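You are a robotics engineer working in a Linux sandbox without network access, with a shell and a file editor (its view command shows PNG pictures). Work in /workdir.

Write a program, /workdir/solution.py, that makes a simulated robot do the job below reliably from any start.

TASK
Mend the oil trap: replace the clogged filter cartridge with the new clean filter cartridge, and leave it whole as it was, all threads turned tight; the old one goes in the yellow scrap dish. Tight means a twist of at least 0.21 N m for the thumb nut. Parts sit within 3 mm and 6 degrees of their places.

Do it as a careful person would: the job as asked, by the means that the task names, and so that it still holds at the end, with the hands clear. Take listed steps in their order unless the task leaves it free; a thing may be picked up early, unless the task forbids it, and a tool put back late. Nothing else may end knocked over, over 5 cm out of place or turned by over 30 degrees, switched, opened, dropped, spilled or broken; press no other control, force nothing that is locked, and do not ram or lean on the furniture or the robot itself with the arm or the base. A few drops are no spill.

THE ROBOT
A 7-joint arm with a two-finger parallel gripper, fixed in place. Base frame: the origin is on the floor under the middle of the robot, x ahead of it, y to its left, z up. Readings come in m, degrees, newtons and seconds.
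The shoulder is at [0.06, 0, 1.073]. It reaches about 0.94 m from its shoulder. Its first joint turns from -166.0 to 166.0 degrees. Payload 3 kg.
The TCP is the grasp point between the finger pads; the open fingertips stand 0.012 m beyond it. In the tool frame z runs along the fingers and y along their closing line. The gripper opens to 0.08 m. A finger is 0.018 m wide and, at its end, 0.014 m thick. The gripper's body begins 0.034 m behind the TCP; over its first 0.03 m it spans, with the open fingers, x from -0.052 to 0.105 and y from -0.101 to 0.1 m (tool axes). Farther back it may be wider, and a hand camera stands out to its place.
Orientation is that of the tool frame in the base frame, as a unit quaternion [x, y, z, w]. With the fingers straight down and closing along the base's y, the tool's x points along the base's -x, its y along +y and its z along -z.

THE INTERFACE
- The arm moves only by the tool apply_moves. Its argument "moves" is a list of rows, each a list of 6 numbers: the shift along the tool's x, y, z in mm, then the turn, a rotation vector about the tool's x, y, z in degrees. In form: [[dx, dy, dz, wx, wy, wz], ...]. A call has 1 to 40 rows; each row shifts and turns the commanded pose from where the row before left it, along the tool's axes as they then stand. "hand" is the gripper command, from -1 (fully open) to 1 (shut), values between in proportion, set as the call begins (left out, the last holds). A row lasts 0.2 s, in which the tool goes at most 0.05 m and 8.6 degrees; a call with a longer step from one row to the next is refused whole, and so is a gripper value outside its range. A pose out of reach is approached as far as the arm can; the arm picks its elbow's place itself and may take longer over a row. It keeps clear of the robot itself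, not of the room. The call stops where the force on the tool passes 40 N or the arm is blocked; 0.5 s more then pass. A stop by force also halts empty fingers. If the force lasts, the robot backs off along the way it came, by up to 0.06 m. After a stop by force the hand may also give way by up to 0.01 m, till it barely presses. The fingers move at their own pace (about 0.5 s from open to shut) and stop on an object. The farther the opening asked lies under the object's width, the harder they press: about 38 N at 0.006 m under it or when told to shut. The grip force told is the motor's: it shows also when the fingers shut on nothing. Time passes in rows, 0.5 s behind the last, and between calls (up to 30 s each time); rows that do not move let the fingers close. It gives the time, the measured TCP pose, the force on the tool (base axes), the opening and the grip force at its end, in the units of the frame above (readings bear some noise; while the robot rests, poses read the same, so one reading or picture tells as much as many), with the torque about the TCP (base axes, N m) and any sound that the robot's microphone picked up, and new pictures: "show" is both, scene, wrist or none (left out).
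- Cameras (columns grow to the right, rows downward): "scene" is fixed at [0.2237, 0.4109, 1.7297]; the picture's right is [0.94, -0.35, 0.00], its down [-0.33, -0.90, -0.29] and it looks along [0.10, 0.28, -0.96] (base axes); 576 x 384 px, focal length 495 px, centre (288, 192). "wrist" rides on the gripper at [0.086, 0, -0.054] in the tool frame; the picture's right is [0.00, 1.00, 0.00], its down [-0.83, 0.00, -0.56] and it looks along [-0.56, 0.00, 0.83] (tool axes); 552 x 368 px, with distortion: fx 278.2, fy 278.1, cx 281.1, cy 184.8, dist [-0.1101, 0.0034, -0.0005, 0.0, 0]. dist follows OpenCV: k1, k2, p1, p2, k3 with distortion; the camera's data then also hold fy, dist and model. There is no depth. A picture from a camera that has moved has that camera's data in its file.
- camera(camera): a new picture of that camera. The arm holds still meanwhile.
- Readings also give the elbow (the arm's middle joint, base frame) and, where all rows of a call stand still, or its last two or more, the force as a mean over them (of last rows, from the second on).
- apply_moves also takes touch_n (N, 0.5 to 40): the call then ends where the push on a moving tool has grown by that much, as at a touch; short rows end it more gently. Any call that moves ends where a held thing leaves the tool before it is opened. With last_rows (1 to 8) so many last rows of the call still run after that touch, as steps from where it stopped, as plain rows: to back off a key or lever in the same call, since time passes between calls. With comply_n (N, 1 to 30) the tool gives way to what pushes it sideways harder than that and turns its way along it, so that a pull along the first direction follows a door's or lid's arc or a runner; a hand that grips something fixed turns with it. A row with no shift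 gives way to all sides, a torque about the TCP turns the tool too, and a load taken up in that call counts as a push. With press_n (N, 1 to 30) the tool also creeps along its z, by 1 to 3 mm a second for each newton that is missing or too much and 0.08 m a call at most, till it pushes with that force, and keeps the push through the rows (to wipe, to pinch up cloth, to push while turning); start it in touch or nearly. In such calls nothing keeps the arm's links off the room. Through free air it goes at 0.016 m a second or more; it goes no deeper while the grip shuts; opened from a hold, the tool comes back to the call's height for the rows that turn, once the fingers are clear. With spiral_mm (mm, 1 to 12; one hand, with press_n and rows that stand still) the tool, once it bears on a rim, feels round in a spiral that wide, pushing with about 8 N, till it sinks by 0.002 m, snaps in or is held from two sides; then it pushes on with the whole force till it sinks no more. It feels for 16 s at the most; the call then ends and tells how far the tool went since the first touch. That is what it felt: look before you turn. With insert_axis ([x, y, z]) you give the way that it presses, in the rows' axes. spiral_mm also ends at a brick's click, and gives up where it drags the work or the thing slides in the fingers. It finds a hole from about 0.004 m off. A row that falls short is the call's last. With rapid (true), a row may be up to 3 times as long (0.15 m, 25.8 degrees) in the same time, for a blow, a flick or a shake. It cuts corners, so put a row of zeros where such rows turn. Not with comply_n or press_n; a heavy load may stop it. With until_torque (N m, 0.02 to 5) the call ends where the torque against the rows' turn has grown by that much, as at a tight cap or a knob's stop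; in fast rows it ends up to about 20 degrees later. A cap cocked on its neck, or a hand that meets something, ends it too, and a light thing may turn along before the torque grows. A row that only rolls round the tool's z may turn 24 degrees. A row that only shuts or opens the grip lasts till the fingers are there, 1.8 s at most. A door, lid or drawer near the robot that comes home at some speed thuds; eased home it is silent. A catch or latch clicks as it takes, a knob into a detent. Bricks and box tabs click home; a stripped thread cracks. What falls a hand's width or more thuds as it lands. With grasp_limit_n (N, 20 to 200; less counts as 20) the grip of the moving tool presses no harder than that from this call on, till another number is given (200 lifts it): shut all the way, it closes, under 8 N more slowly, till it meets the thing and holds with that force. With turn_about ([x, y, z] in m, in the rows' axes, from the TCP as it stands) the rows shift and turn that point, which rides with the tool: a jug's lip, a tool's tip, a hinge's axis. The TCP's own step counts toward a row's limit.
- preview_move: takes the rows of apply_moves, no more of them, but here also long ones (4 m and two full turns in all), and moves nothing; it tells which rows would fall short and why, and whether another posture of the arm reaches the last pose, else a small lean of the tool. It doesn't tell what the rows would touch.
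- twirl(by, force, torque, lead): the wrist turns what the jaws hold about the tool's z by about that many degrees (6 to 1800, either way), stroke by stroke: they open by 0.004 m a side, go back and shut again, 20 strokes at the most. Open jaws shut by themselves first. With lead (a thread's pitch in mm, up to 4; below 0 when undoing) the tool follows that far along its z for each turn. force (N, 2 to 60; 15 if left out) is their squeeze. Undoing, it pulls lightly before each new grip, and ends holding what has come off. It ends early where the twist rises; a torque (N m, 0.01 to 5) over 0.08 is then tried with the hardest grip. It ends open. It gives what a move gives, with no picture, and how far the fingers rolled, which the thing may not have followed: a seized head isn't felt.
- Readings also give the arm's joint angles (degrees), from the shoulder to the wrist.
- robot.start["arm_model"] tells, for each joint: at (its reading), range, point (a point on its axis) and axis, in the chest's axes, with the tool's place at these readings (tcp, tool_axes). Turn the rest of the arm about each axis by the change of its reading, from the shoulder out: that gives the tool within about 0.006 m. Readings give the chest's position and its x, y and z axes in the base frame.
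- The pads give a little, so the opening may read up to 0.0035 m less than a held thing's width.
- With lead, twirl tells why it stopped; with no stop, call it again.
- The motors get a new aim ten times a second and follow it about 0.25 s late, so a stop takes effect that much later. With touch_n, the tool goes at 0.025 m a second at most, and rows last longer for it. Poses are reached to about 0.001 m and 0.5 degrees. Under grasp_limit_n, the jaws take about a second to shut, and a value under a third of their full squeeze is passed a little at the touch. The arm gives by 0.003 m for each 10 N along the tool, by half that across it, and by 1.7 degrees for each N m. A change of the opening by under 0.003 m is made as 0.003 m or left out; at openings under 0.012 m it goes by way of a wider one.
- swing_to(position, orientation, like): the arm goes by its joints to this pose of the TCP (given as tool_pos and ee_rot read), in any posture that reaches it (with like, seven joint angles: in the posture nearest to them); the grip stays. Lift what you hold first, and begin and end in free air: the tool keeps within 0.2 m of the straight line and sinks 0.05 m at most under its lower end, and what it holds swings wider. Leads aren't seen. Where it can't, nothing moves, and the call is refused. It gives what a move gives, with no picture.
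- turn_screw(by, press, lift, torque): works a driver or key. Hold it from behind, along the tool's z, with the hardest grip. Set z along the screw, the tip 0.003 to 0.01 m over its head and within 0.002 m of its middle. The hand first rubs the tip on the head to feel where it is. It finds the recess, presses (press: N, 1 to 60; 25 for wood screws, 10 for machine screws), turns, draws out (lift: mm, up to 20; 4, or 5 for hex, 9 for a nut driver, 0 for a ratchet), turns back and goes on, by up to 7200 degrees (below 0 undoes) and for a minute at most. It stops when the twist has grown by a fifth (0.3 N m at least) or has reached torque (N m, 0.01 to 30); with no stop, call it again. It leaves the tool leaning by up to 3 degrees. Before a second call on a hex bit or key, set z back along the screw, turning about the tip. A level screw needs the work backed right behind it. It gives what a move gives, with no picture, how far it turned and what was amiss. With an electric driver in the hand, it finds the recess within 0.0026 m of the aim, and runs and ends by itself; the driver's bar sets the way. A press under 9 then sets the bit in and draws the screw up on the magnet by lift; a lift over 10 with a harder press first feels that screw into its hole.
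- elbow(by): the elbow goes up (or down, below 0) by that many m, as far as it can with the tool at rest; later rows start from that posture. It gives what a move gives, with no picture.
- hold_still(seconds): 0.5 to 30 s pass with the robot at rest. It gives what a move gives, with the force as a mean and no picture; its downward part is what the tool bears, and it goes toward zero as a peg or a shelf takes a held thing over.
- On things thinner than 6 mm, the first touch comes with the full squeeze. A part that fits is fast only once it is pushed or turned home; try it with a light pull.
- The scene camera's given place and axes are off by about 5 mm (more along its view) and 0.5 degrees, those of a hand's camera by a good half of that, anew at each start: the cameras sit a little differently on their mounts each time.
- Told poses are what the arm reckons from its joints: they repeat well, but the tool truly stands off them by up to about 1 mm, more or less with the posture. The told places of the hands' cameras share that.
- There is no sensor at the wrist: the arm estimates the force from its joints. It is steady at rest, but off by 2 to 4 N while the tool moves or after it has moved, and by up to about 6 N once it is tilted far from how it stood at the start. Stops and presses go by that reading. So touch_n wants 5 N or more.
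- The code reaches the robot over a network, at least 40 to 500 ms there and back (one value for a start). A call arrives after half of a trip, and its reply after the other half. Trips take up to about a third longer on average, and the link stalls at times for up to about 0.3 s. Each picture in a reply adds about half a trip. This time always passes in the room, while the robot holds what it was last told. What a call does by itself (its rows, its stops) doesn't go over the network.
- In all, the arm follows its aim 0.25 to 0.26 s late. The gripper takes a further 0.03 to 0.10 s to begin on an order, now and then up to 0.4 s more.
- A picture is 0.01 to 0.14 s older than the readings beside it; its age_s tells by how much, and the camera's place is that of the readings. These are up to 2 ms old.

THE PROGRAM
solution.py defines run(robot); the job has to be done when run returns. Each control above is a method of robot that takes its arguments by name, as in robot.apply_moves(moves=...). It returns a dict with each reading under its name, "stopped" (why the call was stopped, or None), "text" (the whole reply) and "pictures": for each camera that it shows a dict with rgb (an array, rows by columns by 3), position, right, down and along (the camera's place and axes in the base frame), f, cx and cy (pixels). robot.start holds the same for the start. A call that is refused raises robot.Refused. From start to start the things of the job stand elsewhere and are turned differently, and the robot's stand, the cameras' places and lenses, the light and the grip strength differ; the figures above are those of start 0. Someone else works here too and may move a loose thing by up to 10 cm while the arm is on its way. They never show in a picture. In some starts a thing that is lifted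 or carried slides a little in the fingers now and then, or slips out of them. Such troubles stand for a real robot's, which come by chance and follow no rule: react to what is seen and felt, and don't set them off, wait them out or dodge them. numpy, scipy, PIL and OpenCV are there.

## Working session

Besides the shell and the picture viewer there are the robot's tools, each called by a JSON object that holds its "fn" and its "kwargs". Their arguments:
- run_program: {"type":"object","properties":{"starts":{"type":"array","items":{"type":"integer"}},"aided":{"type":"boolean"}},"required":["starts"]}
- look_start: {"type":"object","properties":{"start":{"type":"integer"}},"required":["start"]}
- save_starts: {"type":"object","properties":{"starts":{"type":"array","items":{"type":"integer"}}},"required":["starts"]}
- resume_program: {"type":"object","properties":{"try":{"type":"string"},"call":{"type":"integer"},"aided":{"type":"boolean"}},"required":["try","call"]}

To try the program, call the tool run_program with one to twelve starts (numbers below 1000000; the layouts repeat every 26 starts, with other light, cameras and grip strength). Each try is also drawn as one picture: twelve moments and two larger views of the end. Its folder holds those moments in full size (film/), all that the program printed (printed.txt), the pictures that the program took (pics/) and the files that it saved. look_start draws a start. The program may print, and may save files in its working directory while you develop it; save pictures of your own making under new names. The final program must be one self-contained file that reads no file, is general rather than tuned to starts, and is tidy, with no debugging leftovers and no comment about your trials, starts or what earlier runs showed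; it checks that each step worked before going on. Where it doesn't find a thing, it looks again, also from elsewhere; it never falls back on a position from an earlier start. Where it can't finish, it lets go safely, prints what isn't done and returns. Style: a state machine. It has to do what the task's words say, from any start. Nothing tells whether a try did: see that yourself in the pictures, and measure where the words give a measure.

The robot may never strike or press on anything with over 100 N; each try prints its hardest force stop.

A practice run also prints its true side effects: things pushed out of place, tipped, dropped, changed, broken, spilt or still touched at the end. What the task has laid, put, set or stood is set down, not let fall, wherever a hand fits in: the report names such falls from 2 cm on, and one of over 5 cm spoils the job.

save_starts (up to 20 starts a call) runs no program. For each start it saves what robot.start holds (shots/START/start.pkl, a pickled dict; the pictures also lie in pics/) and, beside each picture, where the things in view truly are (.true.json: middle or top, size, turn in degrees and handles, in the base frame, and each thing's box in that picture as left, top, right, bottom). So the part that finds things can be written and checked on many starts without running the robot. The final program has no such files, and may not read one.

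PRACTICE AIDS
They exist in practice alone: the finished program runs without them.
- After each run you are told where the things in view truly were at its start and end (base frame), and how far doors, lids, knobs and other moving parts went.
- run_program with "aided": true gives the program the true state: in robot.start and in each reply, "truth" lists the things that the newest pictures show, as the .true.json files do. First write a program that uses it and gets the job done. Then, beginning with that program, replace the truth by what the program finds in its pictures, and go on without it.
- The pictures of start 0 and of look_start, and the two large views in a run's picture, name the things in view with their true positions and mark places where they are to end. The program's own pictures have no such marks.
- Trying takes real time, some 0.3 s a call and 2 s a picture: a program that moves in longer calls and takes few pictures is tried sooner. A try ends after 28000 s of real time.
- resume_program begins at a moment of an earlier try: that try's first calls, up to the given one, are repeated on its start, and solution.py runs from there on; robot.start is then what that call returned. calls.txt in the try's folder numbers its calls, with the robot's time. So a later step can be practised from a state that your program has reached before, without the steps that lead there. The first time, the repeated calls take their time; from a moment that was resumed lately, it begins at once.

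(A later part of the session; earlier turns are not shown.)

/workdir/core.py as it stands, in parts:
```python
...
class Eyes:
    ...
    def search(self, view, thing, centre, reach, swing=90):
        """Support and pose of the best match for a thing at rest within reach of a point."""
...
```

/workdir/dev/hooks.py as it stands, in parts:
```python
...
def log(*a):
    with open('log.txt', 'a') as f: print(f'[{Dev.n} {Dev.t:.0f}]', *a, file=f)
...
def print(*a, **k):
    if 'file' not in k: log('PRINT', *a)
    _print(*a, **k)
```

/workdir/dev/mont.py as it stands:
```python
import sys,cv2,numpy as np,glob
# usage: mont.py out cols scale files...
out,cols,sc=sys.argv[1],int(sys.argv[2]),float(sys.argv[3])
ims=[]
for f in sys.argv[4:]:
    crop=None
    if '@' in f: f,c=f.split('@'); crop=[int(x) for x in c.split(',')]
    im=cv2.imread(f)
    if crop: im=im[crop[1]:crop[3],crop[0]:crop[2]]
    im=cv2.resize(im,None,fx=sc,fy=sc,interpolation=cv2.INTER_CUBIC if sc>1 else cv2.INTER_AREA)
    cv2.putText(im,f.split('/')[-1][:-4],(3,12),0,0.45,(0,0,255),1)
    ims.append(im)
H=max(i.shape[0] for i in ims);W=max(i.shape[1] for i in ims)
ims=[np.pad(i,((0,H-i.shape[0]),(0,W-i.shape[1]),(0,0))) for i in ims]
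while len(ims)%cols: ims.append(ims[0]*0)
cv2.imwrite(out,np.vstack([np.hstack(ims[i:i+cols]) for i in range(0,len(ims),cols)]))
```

```bash
cd /workdir && grep -n "DROPPED first" runs/068_start402/log.txt | cut -c1-60; dev/lg 068_start402 440 529
```

```text
469:[397 840] PRINT DROPPED first thumb nut over [-80. -13. 
[440 955] !! TRUE first nut at rest [-3.2 0.7 1.4 17. ] [0.674, 0.136, 0.743] 107 -89.0
[441 961] !! TRUE first nut at rest [ 19.4 -1.9 -2.6 -45. ] [0.687, 0.134, 0.739] 45 -119.0
[442 961] spot first nut 0.80 [0.2, 0.8, 0.8] err [-4.1 1.3 -3.5] tilt 0.0/45 yaw -119.0
[443 965] !! TRUE first nut at rest [ 4.1 -1.3 3.5 45. ] [0.687, 0.134, 0.739] 45 -119.0
[446 968] spot first nut 0.61 [0.61, 0.61, 0.61] err [-4.5 2. -3.5] tilt 0.0/45 yaw -119.0
[452 981] spot first nut 0.64 [0.06, 0.21, 0.14, 0.64, 0.64, 0.64] err [-2.9 1.7 -3.5] tilt 0.0/45 yaw -119.0
[456 991] clasp first nut w 0.0274 err [-2.9 0.9 -3.5] tilt 0.0/45 yaw -118.0 tool-err [3.9 0.7 2.3] local [ 5.6 -0. 16.8]
[457 994] !! TRUE first nut in hand [-3.6 -1.3 -2.6 45. ] [0.742, 0.143, 0.879] 45 -118.0
[458 994] see_held first nut None [0.07, 0.21, 0.14, 0.0, 0.21, 0.43] err [-2.4 1.4 -3.7] tilt 0.0/45 yaw -118.0 tool-err [3.6 1.3 2.6] local [ 5.6 -0. 16.8]
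[458 994] spot oil trap 1.12 [1.12] err [-1.2 0.5 -0.5] dyaw -0.4
[461 997] see_held first nut None [0.01, 0.22, 0.41] err [-2.4 1.3 -4. ] tilt 0.0/45 yaw -118.0 tool-err [3.7 1.1 2.9] local [ 5.6 -0. 16.8]
[461 997] spot oil trap 1.09 [1.09] err [-1.3 0.4 -0.5] dyaw -0.3
[463 1000] lower first nut above 5.0 err [-3. 1.7 -3.5] tilt 0.0/44 yaw -118.0 tool-err [4.1 1.5 2.2] local [ 5.6 -0. 16.8]
[476 1022] !! TRUE first nut in hand [-4.5 -1.1 -2.8 42.8] [0.71, -0.08, 0.879] 43 -130.0
[477 1022] see_held first nut None [0.11, 0.21, 0.59] err [-2.7 2.2 -4.2] tilt 0.2/43 yaw -130.0 tool-err [4.5 1.1 2.8] local [ 5.6 -0. 16.8]
[479 1031] lower first nut above -0.7 err [-2.7 1.8 -4.2] tilt 0.1/44 yaw -130.0 tool-err [4.4 0.7 2.8] local [ 5.6 -0. 16.8]
[480 1032] !! TRUE first nut in hand [-3.6 -1.1 -3.3 44.9] [0.709, -0.079, 0.739] 45 -130.0
[481 1034] !! TRUE first nut at rest [ 1.7 -1.6 3.5 45. ] [0.709, -0.079, 0.739] 45 -130.0
[482 1034] spot first nut 0.82 [0.76, 0.76, 0.82] err [-3.2 2.6 -3.5] tilt 0.0/45 yaw -130.0
[482 1034] let_go first nut err [-3.2 2.6 -3.5] tilt 0.0/45 yaw -130.0
[482 1034] PRINT Trying to screw on the nuts: the first thumb nut has not gone home, and is to be gripped afresh.
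[482 1034] ===== RECOVER
[483 1036] ===== FIT_NUTS
[486 1040] spot first nut 0.85 [0.85, 0.85, 0.85] err [-0.6 1.6 -3.5] tilt 0.0/45 yaw -130.0
[492 1052] spot first nut 0.84 [0.21, 0.27, 0.26, 0.84, 0.84, 0.84] err [-0.8 1.5 -3.5] tilt 0.0/45 yaw -130.0
[496 1062] !! TRUE first nut at rest [ 1.8 -1.5 6.5 61. ] [0.71, -0.079, 0.742] 61 -121.0
[496 1062] clasp first nut w 0.0249 err [-1.9 1.5 -6.5] tilt 0.0/61 yaw -121.0 tool-err [0.5 2.3 6.5] local [ 0.2 -0. 15.5]
[497 1065] !! TRUE first nut in hand [-0.4 -2.7 -6.4 61.8] [0.744, 0.144, 0.882] 62 -102.0
[498 1065] see_held first nut None [0.21, 0.25, 0.24, 0.12, 0.2, 0.44] err [-2.5 1.2 -6.4] tilt 0.2/62 yaw -102.0 tool-err [0.4 2.7 6.4] local [ 0.2 -0. 15.5]
[498 1065] spot oil trap 1.15 [1.15] err [-0.8 0.5 -0.5] dyaw -0.3
[501 1068] see_held first nut None [0.04, 0.16, 0.4] err [-2.9 0.5 -6.4] tilt 0.4/61 yaw -102.0 tool-err [1.1 2.6 6.4] local [ 0.2 -0. 15.5]
[501 1068] spot oil trap 1.12 [1.12] err [-1. 0.6 -0.5] dyaw -0.3
[503 1072] !! TRUE first nut in hand [-0.4 -2.5 -6.8 56.8] [0.743, 0.144, 0.858] 57 -108.0
[503 1072] lower first nut above 3.7 err [-2.3 1.1 -6.8] tilt 0.2/57 yaw -108.0 tool-err [0.4 2.5 6.8] local [ 0.2 -0. 15.5]
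[509 1081] !! TRUE first nut in hand [ 2.1 -1.1 -11.8 84.8] [0.738, 0.148, 0.857] 85 -123.0
[509 1081] PRINT Trying to screw on the nuts: the first thumb nut has slipped out of the fingers.
[509 1081] ===== RECOVER
[510 1082] !! TRUE first nut at rest [ -7.2 3.6 112.5 109. ] [0.731, 0.154, 0.848] 109 -122.0
[511 1084] !! TRUE first nut at rest [-54.2 104.6 0.5 176. ] [0.684, 0.255, 0.736] 176 105.0
[512 1084] !! TRUE first nut at rest [-54.2 104.6 -0.5 180. ] [0.684, 0.255, 0.735] 180 105.0
[513 1084] spot oil trap 1.11 [1.11] err [-1.2 0.3 -0.5] dyaw -0.3
[519 1096] spot_tumbled first nut 0.84 [0.04, 0.77, 0.74, 0.96] err [ 0.3 -1.9 0.5] tilt 0.0/180 yaw 105.0 round [0.7382, 0.1504, 0.7355] 0.16
[520 1105] !! TRUE first nut at rest [ -0.3 1.9 -0.5 180. ] [0.684, 0.255, 0.735] 180 105.0
[525 1115] spot_tumbled first nut 0.85 [0.83, 0.8, 0.86] err [ 0.1 -0.6 -4. ] tilt 0.0/180 yaw 105.0 round [0.6843, 0.2531, 0.7355] 0.06
[525 1115] seek first nut err [ 0.1 -0.6 -4. ] tilt 0.0/180 yaw 105.0
[526 1122] !! TRUE first nut at rest [ -0.1 0.6 4. 180. ] [0.684, 0.255, 0.735] 180 105.0
[526 1122] ===== FIT_NUTS
[526 1122] PRINT Trying to screw on the nuts: the hand cannot get at the first thumb nut.
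[526 1122] ===== RECOVER
[527 1130] ===== FIT_NUTS
[527 1130] PRINT Trying to screw on the nuts: the hand cannot get at the first thumb nut.
[527 1130] ===== GIVE_UP
[529 1140] PRINT Not done: screw on the nuts; tighten the thumb nuts; put the trap back; check the work.
[529 1140] PRINT calls 529 sim 1140s real 1371s cpu 233s
```

```bash
cd /workdir && dev/lg 068_start406 0 529 | grep -i "bowl" | head -30; python3 dev/mont.py /tmp/a.png 2 1 runs/068_start406/film/11_* runs/068_start400/film/11_* runs/068_start402/film/11_* runs/068_start401/film/11_*
```

```text
[165 334] ===== LIFT_BOWL
[171 346] clasp bowl w 0.057 err [0.1 0.4 0. ] tool-err [-0.4 0.3 -0. ] local [-0. 0.2 49.4]
[176 354] !! TRUE bowl in hand [-94.9 110.4 158.6 72.4] [0.252, 0.801, 0.76] 79 3.0
[177 357] !! TRUE bowl in hand [-98.1 103.7 162.3 81.4] [0.259, 0.799, 0.756] 88 3.0
[178 357] PRINT DROPPED bowl over [ -1. 59. 173.] -> [ 11. 218. 28.] tilt 88
[179 358] !! TRUE bowl in hand [-109.3 119.7 144.4 87.9] [0.259, 0.799, 0.756] 88 3.0
[179 358] PRINT Trying to take off the bowl: let go.
[180 360] !! TRUE bowl at rest [ -6.6 161.5 -5. 88. ] [0.259, 0.799, 0.756] 88 3.0
[183 362] spot bowl 1.11 [0.0, 0.0, 1.11] err [-3.9 -6.1 5. ] tilt 0.0/88
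[184 369] !! TRUE bowl at rest [ 3.9 6.1 -5. 88. ] [0.259, 0.799, 0.756] 88 3.0
[185 369] spot bowl 1.18 [0.43, 1.18] err [-0.6 1.8 1. ] tilt 90.0/88
[185 369] seek bowl err [-0.6 1.8 1. ] tilt 90.0/88
[186 371] !! TRUE bowl at rest [ 0.6 -1.8 -1. -2. ] [0.259, 0.799, 0.756] 88 3.0
[186 371] ===== LIFT_BOWL
[258 517] ===== FIT_BOWL
[261 521] spot bowl 1.67 [1.67] err [-1.1 1.6 1. ] tilt 90.0/88
[266 533] spot bowl 1.72 [1.72] err [-0.6 2.9 1. ] tilt 90.0/90
[270 537] spot bowl 1.66 [1.66] err [-0.8 2.8 1. ] tilt 90.0/90
[274 546] !! TRUE bowl at rest [ 0.8 -11.8 6. 15. ] [0.259, 0.789, 0.763] 105 8.0
[275 550] !! TRUE bowl at rest [-0.7 21.1 -1. -2. ] [0.259, 0.8, 0.756] 88 3.0
[277 552] spot bowl 1.72 [0.55, 1.72] err [-0.7 2.9 1. ] tilt 90.0/88
[278 554] !! TRUE bowl at rest [ 0.7 -2.9 -1. -2. ] [0.259, 0.8, 0.756] 88 3.0
[280 555] spot bowl 1.64 [1.64] err [-0.8 2.5 1. ] tilt 90.0/88
[285 567] spot bowl 1.71 [1.71] err [-0.6 3. 1. ] tilt 90.0/90
[289 570] spot bowl 1.67 [1.67] err [-0.5 2.8 1. ] tilt 90.0/90
[294 582] spot bowl 1.74 [1.74] err [-0.5 2.6 1. ] tilt 90.0/90
[298 586] spot bowl 1.64 [1.64] err [-0.5 2.7 1. ] tilt 90.0/90
[302 595] !! TRUE bowl at rest [ 1.5 -11.7 6. 16. ] [0.26, 0.79, 0.763] 106 7.0
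[303 599] !! TRUE bowl at rest [-0.7 24.4 -1. -2. ] [0.259, 0.804, 0.756] 88 3.0
[305 601] spot bowl 0.96 [0.54, 0.96] err [-0.4 -1.9 1. ] tilt 90.0/88
```

View /tmp/a.png

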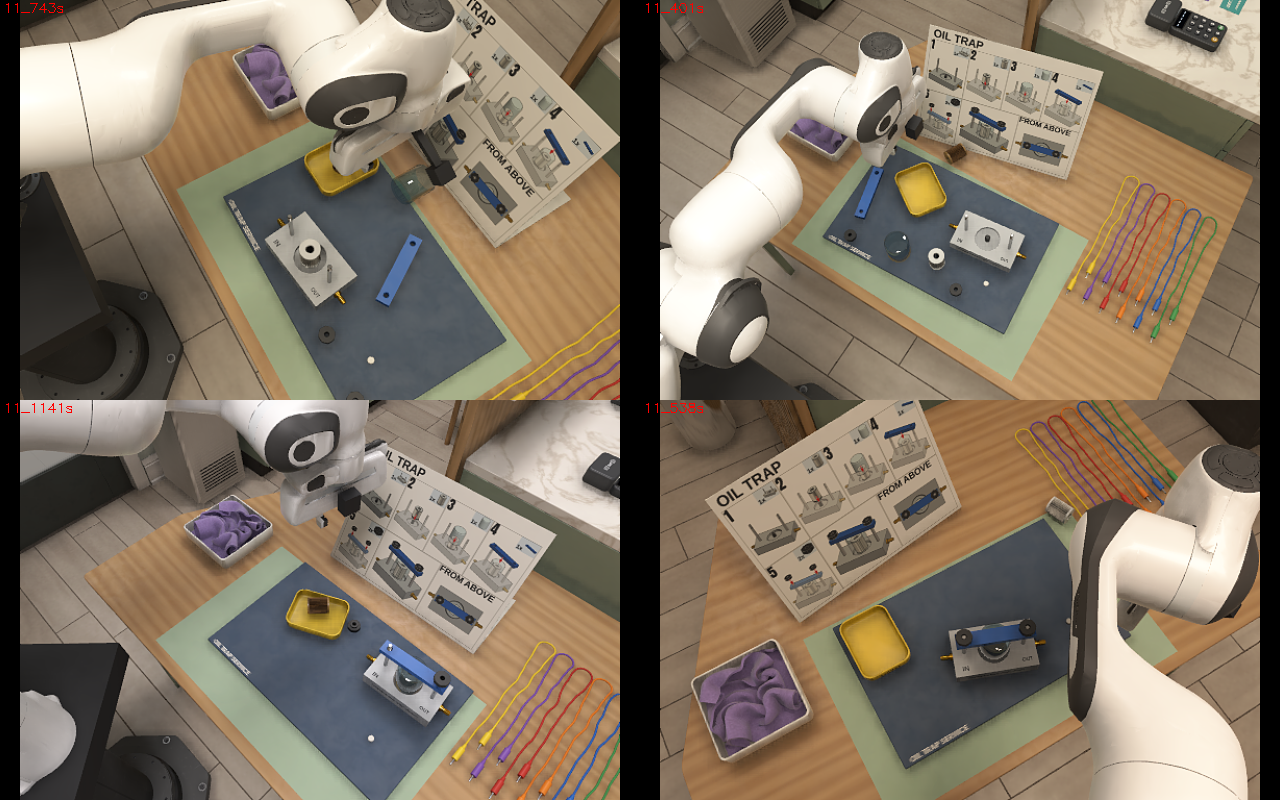

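```bash
cd /workdir && dev/lg 068_start402 397 442 all | cut -c1-190
```

```text
[397 840] PRINT DROPPED first nut over [-80. -13. 148.] -> [-89. -36. 11.] tilt 40 [ 56. -0. 120.] tilt 0
[398 841] !! TRUE first nut in hand [ 42.1 -130.2 28.1 -0.1] [0.825, 0.07, 0.848] 0 -165.0
[398 841] . apply 3 [ 0. 0. 0. 0.3 -1.9 0. ] {} -> [714.5 150.1 883.6] F [-0.1, 0.2, 1.4] w 0.0796
[398 841] PRINT Trying to screw on the nuts: let go.
[398 841] ===== RECOVER
[399 842] !! TRUE first nut at rest [-22.8 -12. 3.5 40. ] [0.692, 0.139, 0.739] 40 -110.0
[399 842] . apply 1 [0. 0. 0. 0. 0. 0.] {'hand': -0.05, gl: 200} -> [714.4 150.3 883.6] F [-0.3, 0.2, 1.4] w 0.0416
[400 843] . apply 1 [0. 0. 0. 0. 0. 0.] {} -> [714.4 150.3 883.6] F [-0.3, 0.2, 1.4] w 0.0416
[401 843] spot oil trap 1.15 [0.87, 1.15] err [-1.3 0.4 -0.5] dyaw -0.3
[402 846] . apply 8 [ 71.5 47.3 -126.4 0.1 0. 58.6] {} -> [ 626. 130.4 1009.9] F [0.2, -1.4, 0.1] w 0.0416
[404 849] . apply 14 [ -9. -125.9 0. -0.1 0.1 -110.1] {} -> [ 763.7 75.3 1010.7] F [-1.0, -1.9, 0.1] w 0.0416
[406 855] . apply 24 [ -7.6 107.5 0.3 -0. 0.1 190.1] {} -> [ 680.2 234.6 1009.4] F [-1.4, -3.0, 0.7] w 0.0416
[407 855] spot_tumbled first nut 0.99 [0.19, 0.85, 0.68, 0.98] err [-1.1 -1. -1.9] tilt 33.5/40 yaw -110.0 round [0.7148, 0.151, 0.7355] 0.16
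[407 855] seek first nut err [-1.1 -1. -1.9] tilt 33.5/40 yaw -110.0
[408 863] !! TRUE first nut at rest [1.1 1. 1.9 6.5] [0.692, 0.139, 0.739] 40 -110.0
[408 863] . apply 2 [0. 0. 0. 0. 0. 0.] {'touch_n': 22} -> [ 680.3 234.5 1009.4] F [-1.5, -3.0, 0.8] w 0.0416
[408 863] ===== FIT_NUTS
[409 874] . apply 1 [0. 0. 0. 0. 0. 0.] {'hand': -1, gl: 200} -> [ 680.3 234.5 1009.4] F [-1.7, -2.9, 0.6] w 0.0796
[410 877] . apply 9 [ -86.6 -101.9 129.7 -0.2 0.3 -64.4] {} -> [684.6 93.7 879.9] F [-0.8, -1.9, 1.0] w 0.0796
[411 877] spot first nut 0.96 [0.96] err [-1.5 0.8 -1.7] tilt 33.7/40 yaw -110.0
[412 878] . apply 1 [ 0.2 1.5 0. 0.1 -0. 0.1] {} -> [684.7 94.9 880.1] F [-0.6, -2.3, 1.0] w 0.0796
[413 883] . apply 25 [ -0.1 -0. 116.4 0.1 -0. -0. ] {'touch_n': 11} -> [685. 95.6 764.7] F [-1.8, -1.0, 6.2] w 0.0796
[414 885] . apply 8 [ 0.1 -0.3 13.5 0.2 0.1 0. ] {'touch_n': 7} -> [685. 95.7 764.9] F [-0.9, -0.7, 3.8] w 0.0796 ["stopped in row 4: the force on the tool changed by as much as was asked; t
[415 888] !! TRUE first nut at rest [-1.5 -3.8 2.7 9.3] [0.689, 0.136, 0.74] 43 -109.0
[415 888] . apply 11 [ 34.9 -25.6 0. 0. -0. 0. ] {'press_n': 7, 'insert_axis': [-0.0, -0.0, 1.0]} -> [648.3 71.9 747.1] F [-0.6, -1.0, 1.9] w 0.0796
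[416 894] !! TRUE first nut at rest [34.1 22. 2.9 9.5] [0.689, 0.136, 0.74] 43 -109.0
[416 894] . apply 28 [ 0.8 -0. -133. 0. 0. 0. ] {'touch_n': 22} -> [648.7 72.3 879.9] F [0.0, -1.6, 0.6] w 0.0796
[417 894] spot first nut 0.62 [0.0, 0.03, 0.62] err [-2.9 2. -4.5] tilt 0.0/43 yaw -109.0
[418 903] !! TRUE first nut at rest [ 2.9 -2. 4.5 43. ] [0.689, 0.136, 0.74] 43 -109.0
[418 903] . apply 1 [0. 0. 0. 0. 0. 0.] {'hand': -1, gl: 200} -> [648.7 72.4 879.7] F [0.1, -1.8, 0.5] w 0.0796
[419 904] . apply 2 [-43.6 19.4 -0.2 0. -0.3 -10.1] {} -> [692.4 91. 879. ] F [-0.9, -1.0, 0.4] w 0.0796
[420 904] spot first nut 0.71 [0.71, 0.71, 0.71] err [-2. 1.5 -4.5] tilt 0.0/43 yaw -109.0
[421 906] . apply 1 [-0.7 -0.4 -0. -0.1 -0.1 -0. ] {} -> [693.4 90.9 878.9] F [-1.6, -1.1, 0.3] w 0.0796
[422 911] . apply 25 [ 0.2 0.1 116.2 -0.1 -0. -0.2] {'touch_n': 11} -> [694.6 90.1 766.6] F [-0.5, -1.7, 6.0] w 0.0796
[423 913] !! TRUE first nut at rest [ 3. -0.5 3.5 39. ] [0.69, 0.137, 0.739] 39 -114.0
[423 913] . apply 8 [ 0.7 0.5 14.8 0.1 0.1 0. ] {'touch_n': 7} -> [694.7 91. 766. ] F [-0.6, -1.1, 2.5] w 0.0796 ["stopped in row 4: the force on the tool changed by as much as was asked; th
[424 915] !! TRUE first nut at rest [-9. -1.5 6.5 89. ] [0.678, 0.136, 0.742] 89 -97.0
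[424 915] . apply 7 [23.8 3.1 -0.2 0. -0. 0. ] {'press_n': 7, 'insert_axis': [-0.0, -0.0, 1.0]} -> [669.8 89.3 767.5] F [-1.2, -3.5, 6.3] w 0.0794
[425 920] !! TRUE first nut at rest [15.9 -3. 5.5 90. ] [0.678, 0.135, 0.741] 90 -96.0
[425 920] . apply 24 [ -0. 0.4 -112.7 0. -0. 0. ] {'touch_n': 22} -> [668.8 90.9 878.1] F [-2.0, -1.5, -0.6] w 0.0796
[426 920] spot first nut 0.00 [0.0, 0.5, 0.5] err [-15.9 3. -5.5] tilt 0.0/90 yaw -96.0
[427 923] . apply 5 [ 88.9 43.2 -130.9 -0.1 -0. -5.5] {} -> [ 574. 119.1 1009.1] F [-2.5, -1.4, 1.9] w 0.0796
[428 924] . apply 1 [-0.1 -1.2 -0.9 0. 0. 0.2] {} -> [ 574.6 117.6 1009.5] F [-2.9, -1.5, 2.2] w 0.0796
[430 928] . apply 14 [ -8.9 -125.4 -0.3 0. 0. -110.1] {} -> [ 710.8 62.4 1010.5] F [-0.3, -1.2, 1.6] w 0.0796
[432 933] . apply 24 [ -7.6 107.5 0.1 -0.3 -0.1 190.1] {} -> [ 627.2 221. 1010.2] F [0.2, -1.8, 1.4] w 0.0796
[433 933] spot_tumbled first nut 1.00 [0.69, 0.48, 0.67] err [-0.5 -0.3 0.6] tilt 90.0/90 yaw -96.0 round [0.6621, 0.138, 0.7355] 0.16
[433 933] seek first nut err [-0.5 -0.3 0.6] tilt 90.0/90 yaw -96.0
[434 942] . apply 1 [0. 0. 0. 0. 0. 0.] {'hand': -1, gl: 200} -> [ 627.2 221. 1010.1] F [0.0, -2.0, 1.4] w 0.0796
[435 946] . apply 14 [ -27.1 -38.2 130.2 -0.2 0. -110.1] {} -> [645.9 170.1 879.5] F [-2.5, -1.6, -0.6] w 0.0796
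[436 946] spot first nut 1.13 [1.13] err [-0.8 0.3 0.6] tilt 90.0/90 yaw -96.0
[437 947] . apply 1 [ 0.2 0.5 0. 0.1 -0. 0.1] {} -> [646. 170. 879.9] F [-2.0, -1.6, -0.5] w 0.0796
[438 952] . apply 22 [ 0.4 0.1 104.1 0.1 0. -0. ] {'touch_n': 11} -> [645.5 169.5 775. ] F [-1.0, -0.9, 0.7] w 0.0796
[439 954] . apply 8 [-0. 0.2 12.6 0.1 0. -0. ] {'touch_n': 7} -> [645.8 169.3 766.8] F [-1.3, -2.1, 4.0] w 0.0796 ["stopped in row 8: the force on the tool changed by as much as was asked; t
[440 955] !! TRUE first nut at rest [-3.2 0.7 1.4 17. ] [0.674, 0.136, 0.743] 107 -89.0
[440 955] . apply 3 [ 6.4 7.7 -0. 0. 0. -0. ] {'press_n': 7, 'insert_axis': [-0.0, -0.0, 1.0]} -> [637.1 170.4 768.1] F [-0.1, -3.6, 9.3] w 0.0798
[441 961] !! TRUE first nut at rest [ 19.4 -1.9 -2.6 -45. ] [0.687, 0.134, 0.739] 45 -119.0
[441 961] . apply 24 [ -0.3 -1.6 -112.7 0. 0. 0. ] {'touch_n': 22} -> [636.9 169.6 876.7] F [-1.7, -0.8, 0.3] w 0.0796
[442 961] spot first nut 0.80 [0.2, 0.8, 0.8] err [-4.1 1.3 -3.5] tilt 0.0/45 yaw -119.0
```

```bash
cd /workdir && dev/lg 068_start406 258 310 all | cut -c1-190; dev/lg 068_start406 311 400 | tail -30
```

```text
[258 517] spot oil trap 1.15 [1.15] err [-0.1 0.7 -0.5] dyaw 0.4
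[258 517] see_seated clean cartridge True [1.18] err [-0.1 0.7 0. ]
[258 517] let_go clean cartridge err [-0.1 0.7 0. ]
[258 517] ===== FIT_BOWL
[259 519] . apply 1 [0. 0. 0. 0. 0. 0.] {'hand': -1, gl: 200} -> [271.8 580.2 880.4] F [-1.2, -2.1, -0.5] w 0.08
[260 521] . apply 10 [-169.5 82.6 0.8 0.9 0.1 -76.5] {} -> [218.9 776.5 880.8] F [-0.7, -0.3, -0.2] w 0.08
[261 521] spot bowl 1.67 [1.67] err [-1.1 1.6 1. ] tilt 90.0/88
[262 523] . apply 1 [ 0.4 -0.2 -0. -0. 0.1 -0.1] {} -> [219. 775.4 879.8] F [-1.6, -0.4, -1.1] w 0.08
[263 527] . apply 16 [-0.4 -0.3 74.1 0.2 -0. 0.1] {'touch_n': 11} -> [218.4 775.3 806.5] F [-1.4, -1.0, 2.1] w 0.08
[264 529] . apply 8 [-0.3 -0.5 13.2 0.2 -0. 0.1] {'touch_n': 7} -> [219. 776.5 796.4] F [-2.3, -3.2, 5.6] w 0.0798
[265 533] . apply 18 [ -0.3 -0.8 -84.1 0. 0. 0. ] {'touch_n': 22} -> [219.2 776.1 876.4] F [-0.2, 0.2, -0.4] w 0.08
[266 533] spot bowl 1.72 [1.72] err [-0.6 2.9 1. ] tilt 90.0/90
[267 535] . apply 1 [0. 0. 0. 0. 0. 0.] {'hand': -1, gl: 200} -> [219.1 776.1 876.3] F [-0.3, 0.2, -0.6] w 0.08
[268 536] . apply 1 [ 1.1 0.6 -1.5 -0.4 0.2 -2. ] {} -> [219.2 775. 877.9] F [-0.2, 0.4, -0.6] w 0.08
[269 537] . apply 1 [-0. 0. -2.1 0.3 -0. -0.2] {} -> [219.2 775.1 879.7] F [-0.6, 0.7, 0.9] w 0.08
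[270 537] spot bowl 1.66 [1.66] err [-0.8 2.8 1. ] tilt 90.0/90
[271 538] . apply 1 [-0.1 0.3 0. 0.2 -0.1 -0.1] {} -> [219.1 774.8 879.6] F [-0.1, -0.4, -0.5] w 0.08
[272 542] . apply 16 [-0.1 0.1 73.7 -0.1 0. 0.2] {'touch_n': 11} -> [218.9 775. 806.4] F [-1.5, 0.4, 0.5] w 0.08
[273 544] . apply 8 [ 0. 0. 13.2 -0.1 0.1 0.1] {'touch_n': 7} -> [219.1 775.2 796.2] F [-0.8, -2.0, 1.6] w 0.08 ["stopped in row 8: the force on the tool changed by as much as was asked; the
[274 546] !! TRUE bowl at rest [ 0.8 -11.8 6. 15. ] [0.259, 0.789, 0.763] 105 8.0
[274 546] . apply 6 [19.1 10.9 -0.1 -0. -0. -0. ] {'press_n': 7, 'insert_axis': [-0.0, -0.0, 1.0]} -> [220.7 756.6 802.4] F [-2.6, 4.1, 11.1] w 0.08
[275 550] !! TRUE bowl at rest [-0.7 21.1 -1. -2. ] [0.259, 0.8, 0.756] 88 3.0
[275 550] . apply 17 [ -1. -1.9 -79. 0. 0. 0. ] {'touch_n': 22} -> [220.8 755. 871.8] F [-1.2, 0.1, -0.2] w 0.08
[276 552] . apply 3 [-1.4 -0.8 -9.6 1.6 -1. -0.4] {'touch_n': 22} -> [220.8 756. 881.8] F [0.0, 0.9, 1.4] w 0.08
[277 552] spot bowl 1.72 [0.55, 1.72] err [-0.7 2.9 1. ] tilt 90.0/88
[278 554] !! TRUE bowl at rest [ 0.7 -2.9 -1. -2. ] [0.259, 0.8, 0.756] 88 3.0
[278 554] . apply 1 [0. 0. 0. 0. 0. 0.] {'hand': -1, gl: 200} -> [220.9 756. 881.9] F [0.0, 0.9, 1.3] w 0.08
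[279 555] . apply 1 [-18.1 -10. 2.1 -1.5 0.7 0.1] {} -> [219.4 777.3 880.4] F [-1.3, -2.0, 0.7] w 0.08
[280 555] spot bowl 1.64 [1.64] err [-0.8 2.5 1. ] tilt 90.0/88
[281 556] . apply 1 [ 0.3 0.5 -0. -0.2 0. 0. ] {} -> [219.2 776.2 880.1] F [-0.6, -0.7, -0.4] w 0.08
[282 560] . apply 16 [-0.1 -0.1 74.2 0.2 0.2 -0. ] {'touch_n': 11} -> [218.7 777. 806.7] F [0.0, -0.7, 3.6] w 0.08
[283 563] . apply 8 [ 0.3 -0. 13.4 -0. -0.1 0. ] {'touch_n': 7} -> [218.7 778. 796.1] F [-1.9, -2.6, 5.3] w 0.0798
[284 567] . apply 18 [ 0.1 -0.6 -84.3 0. -0. 0. ] {'touch_n': 22} -> [218.9 776.8 877.7] F [-1.1, -0.8, -1.2] w 0.08
[285 567] spot bowl 1.71 [1.71] err [-0.6 3. 1. ] tilt 90.0/90
[286 569] . apply 1 [0. 0. 0. 0. 0. 0.] {'hand': -1, gl: 200} -> [218.8 776.9 877.6] F [-1.0, -0.8, -1.2] w 0.08
[287 570] . apply 1 [ 1.1 0.4 -1. -0.2 -0.1 0.2] {} -> [219.3 775.3 878.7] F [-0.2, -1.3, 0.4] w 0.08
[288 570] . apply 1 [-0.9 -0.4 -1.3 -0.1 -0.1 0.3] {} -> [219. 776.5 879.5] F [-0.1, 0.8, -1.1] w 0.08
[289 570] spot bowl 1.67 [1.67] err [-0.5 2.8 1. ] tilt 90.0/90
[290 572] . apply 1 [ 0.4 0. -0. 0.2 0.2 -0.1] {} -> [218.8 776.7 879.7] F [-2.1, -0.6, -0.3] w 0.08
[291 576] . apply 16 [ 0.4 -0. 73.7 0.1 -0. -0.1] {'touch_n': 11} -> [218.5 776.2 807. ] F [0.1, -1.3, 0.1] w 0.08
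[292 578] . apply 8 [ 0.3 -0.3 13.5 -0. -0.1 -0.1] {'touch_n': 7} -> [219.3 776.9 796.2] F [0.4, -1.9, 4.2] w 0.0798
[293 582] . apply 18 [ 0.1 -0.6 -84.2 -0. 0. 0. ] {'touch_n': 22} -> [219.4 776.2 877.7] F [-0.1, -0.9, -0.6] w 0.08
[294 582] spot bowl 1.74 [1.74] err [-0.5 2.6 1. ] tilt 90.0/90
[295 584] . apply 1 [0. 0. 0. 0. 0. 0.] {'hand': -1, gl: 200} -> [219.4 776.2 877.7] F [-0.1, -0.9, -0.6] w 0.08
[296 585] . apply 1 [ 0.5 0.6 -1. -0.2 -0.1 0.3] {} -> [219. 775.2 878.5] F [0.5, 0.2, -0.3] w 0.08
[297 586] . apply 1 [-0.5 -0.5 -1.5 0.3 0.3 -0.2] {} -> [219.5 776.1 880.1] F [-2.3, 0.7, 0.5] w 0.08
[298 586] spot bowl 1.64 [1.64] err [-0.5 2.7 1. ] tilt 90.0/90
[299 587] . apply 1 [-0. 0. -0. -0. -0.1 0.2] {} -> [219.4 776.2 880.2] F [-2.2, 0.8, 0.3] w 0.08
[300 591] . apply 16 [ 0. 0.1 74.1 -0. -0.1 0.2] {'touch_n': 11} -> [218.8 775.8 806.7] F [0.2, 0.3, -0.7] w 0.08
[301 593] . apply 8 [ 0. -0.3 13.4 -0. -0.1 -0.1] {'touch_n': 7} -> [219.6 776.3 796.4] F [-2.1, -2.3, 1.5] w 0.08 ["stopped in row 8: the force on the tool changed by as much as was asked; 
[302 595] !! TRUE bowl at rest [ 1.5 -11.7 6. 16. ] [0.26, 0.79, 0.763] 106 7.0
[302 595] . apply 6 [19.1 10.9 0. 0. 0. -0. ] {'press_n': 7, 'insert_axis': [-0.0, -0.0, 1.0]} -> [220.6 757.9 803.3] F [-2.0, 6.0, 11.8] w 0.08
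[303 599] !! TRUE bowl at rest [-0.7 24.4 -1. -2. ] [0.259, 0.804, 0.756] 88 3.0
[303 599] . apply 17 [ -0.8 -1.9 -78. 0. 0. 0. ] {'touch_n': 22} -> [221. 756. 873.6] F [-1.6, -0.8, -0.1] w 0.08
[304 601] . apply 3 [-1.8 -0.8 -7.7 1.3 -0.8 -0.3] {'touch_n': 22} -> [221.4 758.2 881.1] F [-1.3, -0.6, 0.9] w 0.08
[305 601] spot bowl 0.96 [0.54, 0.96] err [-0.4 -1.9 1. ] tilt 90.0/88
[305 601] PRINT Trying to fit the bowl: the hand cannot get at the bowl.
[305 601] ===== RECOVER
[306 603] !! TRUE bowl at rest [ 0.4 1.9 -1. -2. ] [0.259, 0.804, 0.756] 88 3.0
[306 603] . apply 2 [0. 0. 0. 0. 0. 0.] {'touch_n': 22} -> [221.4 758.1 881.1] F [-1.1, -0.7, 0.9] w 0.08
[306 603] ===== FIT_BOWL
[307 604] . apply 1 [0. 0. 0. 0. 0. 0.] {'hand': -1, gl: 200} -> [221.4 758.1 881.1] F [-1.2, -0.6, 0.9] w 0.08
[308 605] . apply 1 [-16.4 -8.2 1.4 -1.1 0.6 -0. ] {} -> [218.6 776.5 880.5] F [-0.9, -0.5, 0.5] w 0.08
[309 605] spot bowl 1.63 [1.63] err [-0.5 2.7 1. ] tilt 90.0/88
[310 605] spot bowl 1.63 [1.63] err [-0.6 3. 1. ] tilt 90.0/88
[324 628] spot bowl 1.58 [1.58] err [-0.1 2.8 1. ] tilt 90.0/88
[325 631] !! TRUE bowl at rest [ 0.1 -2.8 -1. -2. ] [0.259, 0.81, 0.756] 88 2.0
[327 633] spot bowl 1.39 [1.39] err [0.3 1.4 1. ] tilt 90.0/88
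[332 645] spot bowl 1.31 [1.31] err [-0.3 1. 1. ] tilt 90.0/90
[335 649] spot bowl 1.64 [1.64] err [-0.4 2.4 1. ] tilt 90.0/90
[340 661] spot bowl 1.66 [1.66] err [-0.4 2.5 1. ] tilt 90.0/90
[340 661] PRINT Trying to fit the bowl: the hand cannot get at the bowl.
[340 661] ===== RECOVER
[341 662] ===== FIT_BOWL
[344 664] spot bowl 1.65 [1.65] err [-0.1 2.5 1. ] tilt 90.0/90
[349 676] spot bowl 1.57 [1.57] err [0. 1.8 1. ] tilt 90.0/88
[353 681] spot bowl 1.35 [1.35] err [0.3 2. 1. ] tilt 90.0/88
[358 692] spot bowl 1.37 [1.37] err [0.2 1.3 1. ] tilt 90.0/90
[362 697] spot bowl 1.65 [1.65] err [-0.5 2.5 1. ] tilt 90.0/90
[367 709] spot bowl 1.60 [1.6] err [0. 1.9 1. ] tilt 90.0/88
[371 714] spot bowl 1.36 [1.36] err [0.1 2. 1. ] tilt 90.0/88
[375 724] !! TRUE bowl at rest [ 1.9 -22. 10. 31. ] [0.261, 0.79, 0.767] 121 11.0
[376 728] !! TRUE bowl at rest [-17.1 51. -3. -10. ] [0.244, 0.825, 0.754] 80 7.0
[378 729] spot bowl 1.37 [0.0, 0.29, 1.37] err [-2.7 4.9 -5. ] tilt 90.0/80
[378 729] PRINT Trying to fit the bowl: the hand cannot get at the bowl.
[378 729] ===== RECOVER
[379 734] !! TRUE bowl at rest [ 2.7 -4.9 5. -10. ] [0.244, 0.825, 0.754] 80 7.0
[379 734] ===== FIT_BOWL
[379 734] PRINT Trying to fit the bowl: the hand cannot get at the bowl.
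[379 734] ===== RECOVER
[380 735] ===== FIT_BOWL
[380 735] PRINT Trying to fit the bowl: the hand cannot get at the bowl.
[380 735] ===== GIVE_UP
[382 743] PRINT Not done: fit the bowl; fit the clamp bar; screw on the nuts; tighten the thumb nuts; put the trap back; check the work.
[382 743] PRINT calls 382 sim 743s real 887s cpu 104s
```

```bash
cd /workdir && cat > /tmp/t3.py <<'E'
import re,glob,collections,numpy as np
d=collections.defaultdict(list)
for f in sorted(glob.glob('/workdir/runs/0[4-6]*/log.txt')):
    for l in open(f):
        m=re.search(r'see_held (.*?) (None|True|False) \[(.*?)\]',l)
        if m and m[3]: d[m[1].replace('first ','').replace('second ','')].append((max(map(float,m[3].split(','))),f.split('/')[3],l.split()[0]))
for k,v in d.items():
    v.sort(); print(k,len(v),np.percentile([x[0] for x in v],[1,5,50,95]).round(2)); print('   ',v[:14])
E
python3 /tmp/t3.py; ls runs | grep -c . ; ls runs/064_start372 | head -20
```

```text
thumb nut 379 [0.55 0.8  1.12 1.29]
    [(0.4, '068_start402', '[501'), (0.41, '068_start402', '[461'), (0.43, '068_start402', '[458'), (0.44, '068_start402', '[498'), (0.58, '049_start320', '[108'), (0.59, '068_start402', '[477'), (0.6, '048_start311', '[109'), (0.62, '049_start322', '[61'), (0.65, '048_start305', '[127'), (0.67, '041_start25', '[113'), (0.7, '048_start303', '[121'), (0.72, '041_start69', '[135'), (0.73, '041_start24', '[58'), (0.74, '049_start317', '[131')]
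clean cartridge 170 [0.93 0.98 1.06 1.19]
    [(0.59, '049_start312', '[95'), (0.93, '041_start35', '[184'), (0.93, '068_start402', '[302'), (0.96, '041_start46', '[186'), (0.96, '054_start332', '[197'), (0.97, '054_start335', '[184'), (0.97, '063_start360', '[187'), (0.98, '041_start69', '[196'), (0.98, '054_start331', '[191'), (0.98, '054_start335', '[187'), (0.98, '063_start366', '[186'), (0.98, '068_start404', '[243'), (0.99, '048_start310', '[170'), (0.99, '063_start364', '[203')]
clamp bar 228 [0.43 0.45 0.91 1.01]
    [(0.14, '049_start321', '[269'), (0.4, '049_start321', '[250'), (0.43, '049_start322', '[280'), (0.44, '049_start321', '[253'), (0.44, '049_start322', '[261'), (0.44, '049_start322', '[270'), (0.44, '049_start322', '[277'), (0.44, '049_start322', '[291'), (0.44, '049_start322', '[300'), (0.44, '049_start322', '[302'), (0.44, '049_start322', '[306'), (0.45, '049_start322', '[293'), (0.45, '049_start322', '[295'), (0.45, '049_start322', '[304')]
clogged cartridge 73 [0.94 1.02 1.1  1.17]
    [(0.93, '049_start320', '[166'), (0.94, '049_start317', '[206'), (0.99, '063_start366', '[171'), (1.02, '048_start310', '[151'), (1.02, '049_start322', '[195'), (1.02, '054_start324', '[167'), (1.02, '061_start349', '[172'), (1.03, '061_start358', '[170'), (1.04, '048_start306', '[167'), (1.04, '049_start313', '[169'), (1.04, '061_start351', '[155'), (1.04, '068_start406', '[196'), (1.05, '048_start300', '[164'), (1.05, '054_start326', '[170')]
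218
calls.txt
film
film.png
pics
printed.txt
solution.py
```

```bash
cd /workdir && cat dev/ed.py; cat /tmp/t1.py; cp -r src /tmp/src_068
```

```text
def sub(f,a,b,n=1):
    f='/workdir/'+(f if '.' in f else 'src/'+f+'.py'); s=open(f).read(); assert s.count(a)>=1,(f,a); assert n==0 or s.count(a)==1,('many',f,a); open(f,'w').write(s.replace(a,b))
def between(f,a,b,new):
    "replace from the start of a up to (not including) b; b=None: to the end"
    f='/workdir/'+(f if '.' in f else 'src/'+f+'.py'); s=open(f).read(); assert s.count(a)==1,(f,a,s.count(a)); i=s.index(a); j=len(s) if b is None else s.index(b,i+1); open(f,'w').write(s[:i]+new+s[j:])
exec(open('/workdir/dev/off.py').read())
ims=[]
def test(J,thing,looks,start,true,reach=0.15):
    thing.put(upright(*start,BOARD_TOP)); thing.fallen_at=thing.pose
    t0=time.time(); s=J.eyes.spot_tumbled(looks,thing,thing.middle,reach); p=thing.pose
    m=carry(p,thing.shape.middle); b=J.bench
    print(thing.name,'%.2f'%s,'err',(m-true)*1e3,'lean %.1f'%lean(p),'yaw %.1f'%bearing(p[:3,0]),'up',p[2,:3],'%.1fs'%(time.time()-t0), thing.lying,thing.askew,b.propped(thing),b.push_over(thing) is not None)
    for g in islice(b.grips(thing),3): print('   grip lean %.0f roll %.0f room %.1f'%(lean(g),roll_of(g),b.room(thing,g)*1e3),(inverse(g)@p)[:3,3]*1e3)
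    for v,bl in looks: ims.append(cut(overlay(v,thing.shape,p,bl),v,m))
for run,ns,start,true in (('065_start387',(173,176,180),(.36,.67),(.331,.635,.759)),('065_start393',(247,249,251),(.19,.39),(.185,.387,.733))):
    J=loaded(run); looks=[]
    for n in ns: v=pic(f'runs/{run}/pics/{n}_wrist.json',J); J.arm.width=.04; looks.append((v,J.eyes.blockers(v,J.bench.bar)))
    test(J,J.bench.bar,looks,start,np.array(true))
sheet(ims,3)
import resource; print(resource.getrusage(resource.RUSAGE_SELF).ru_maxrss/1e3,'MB')
```

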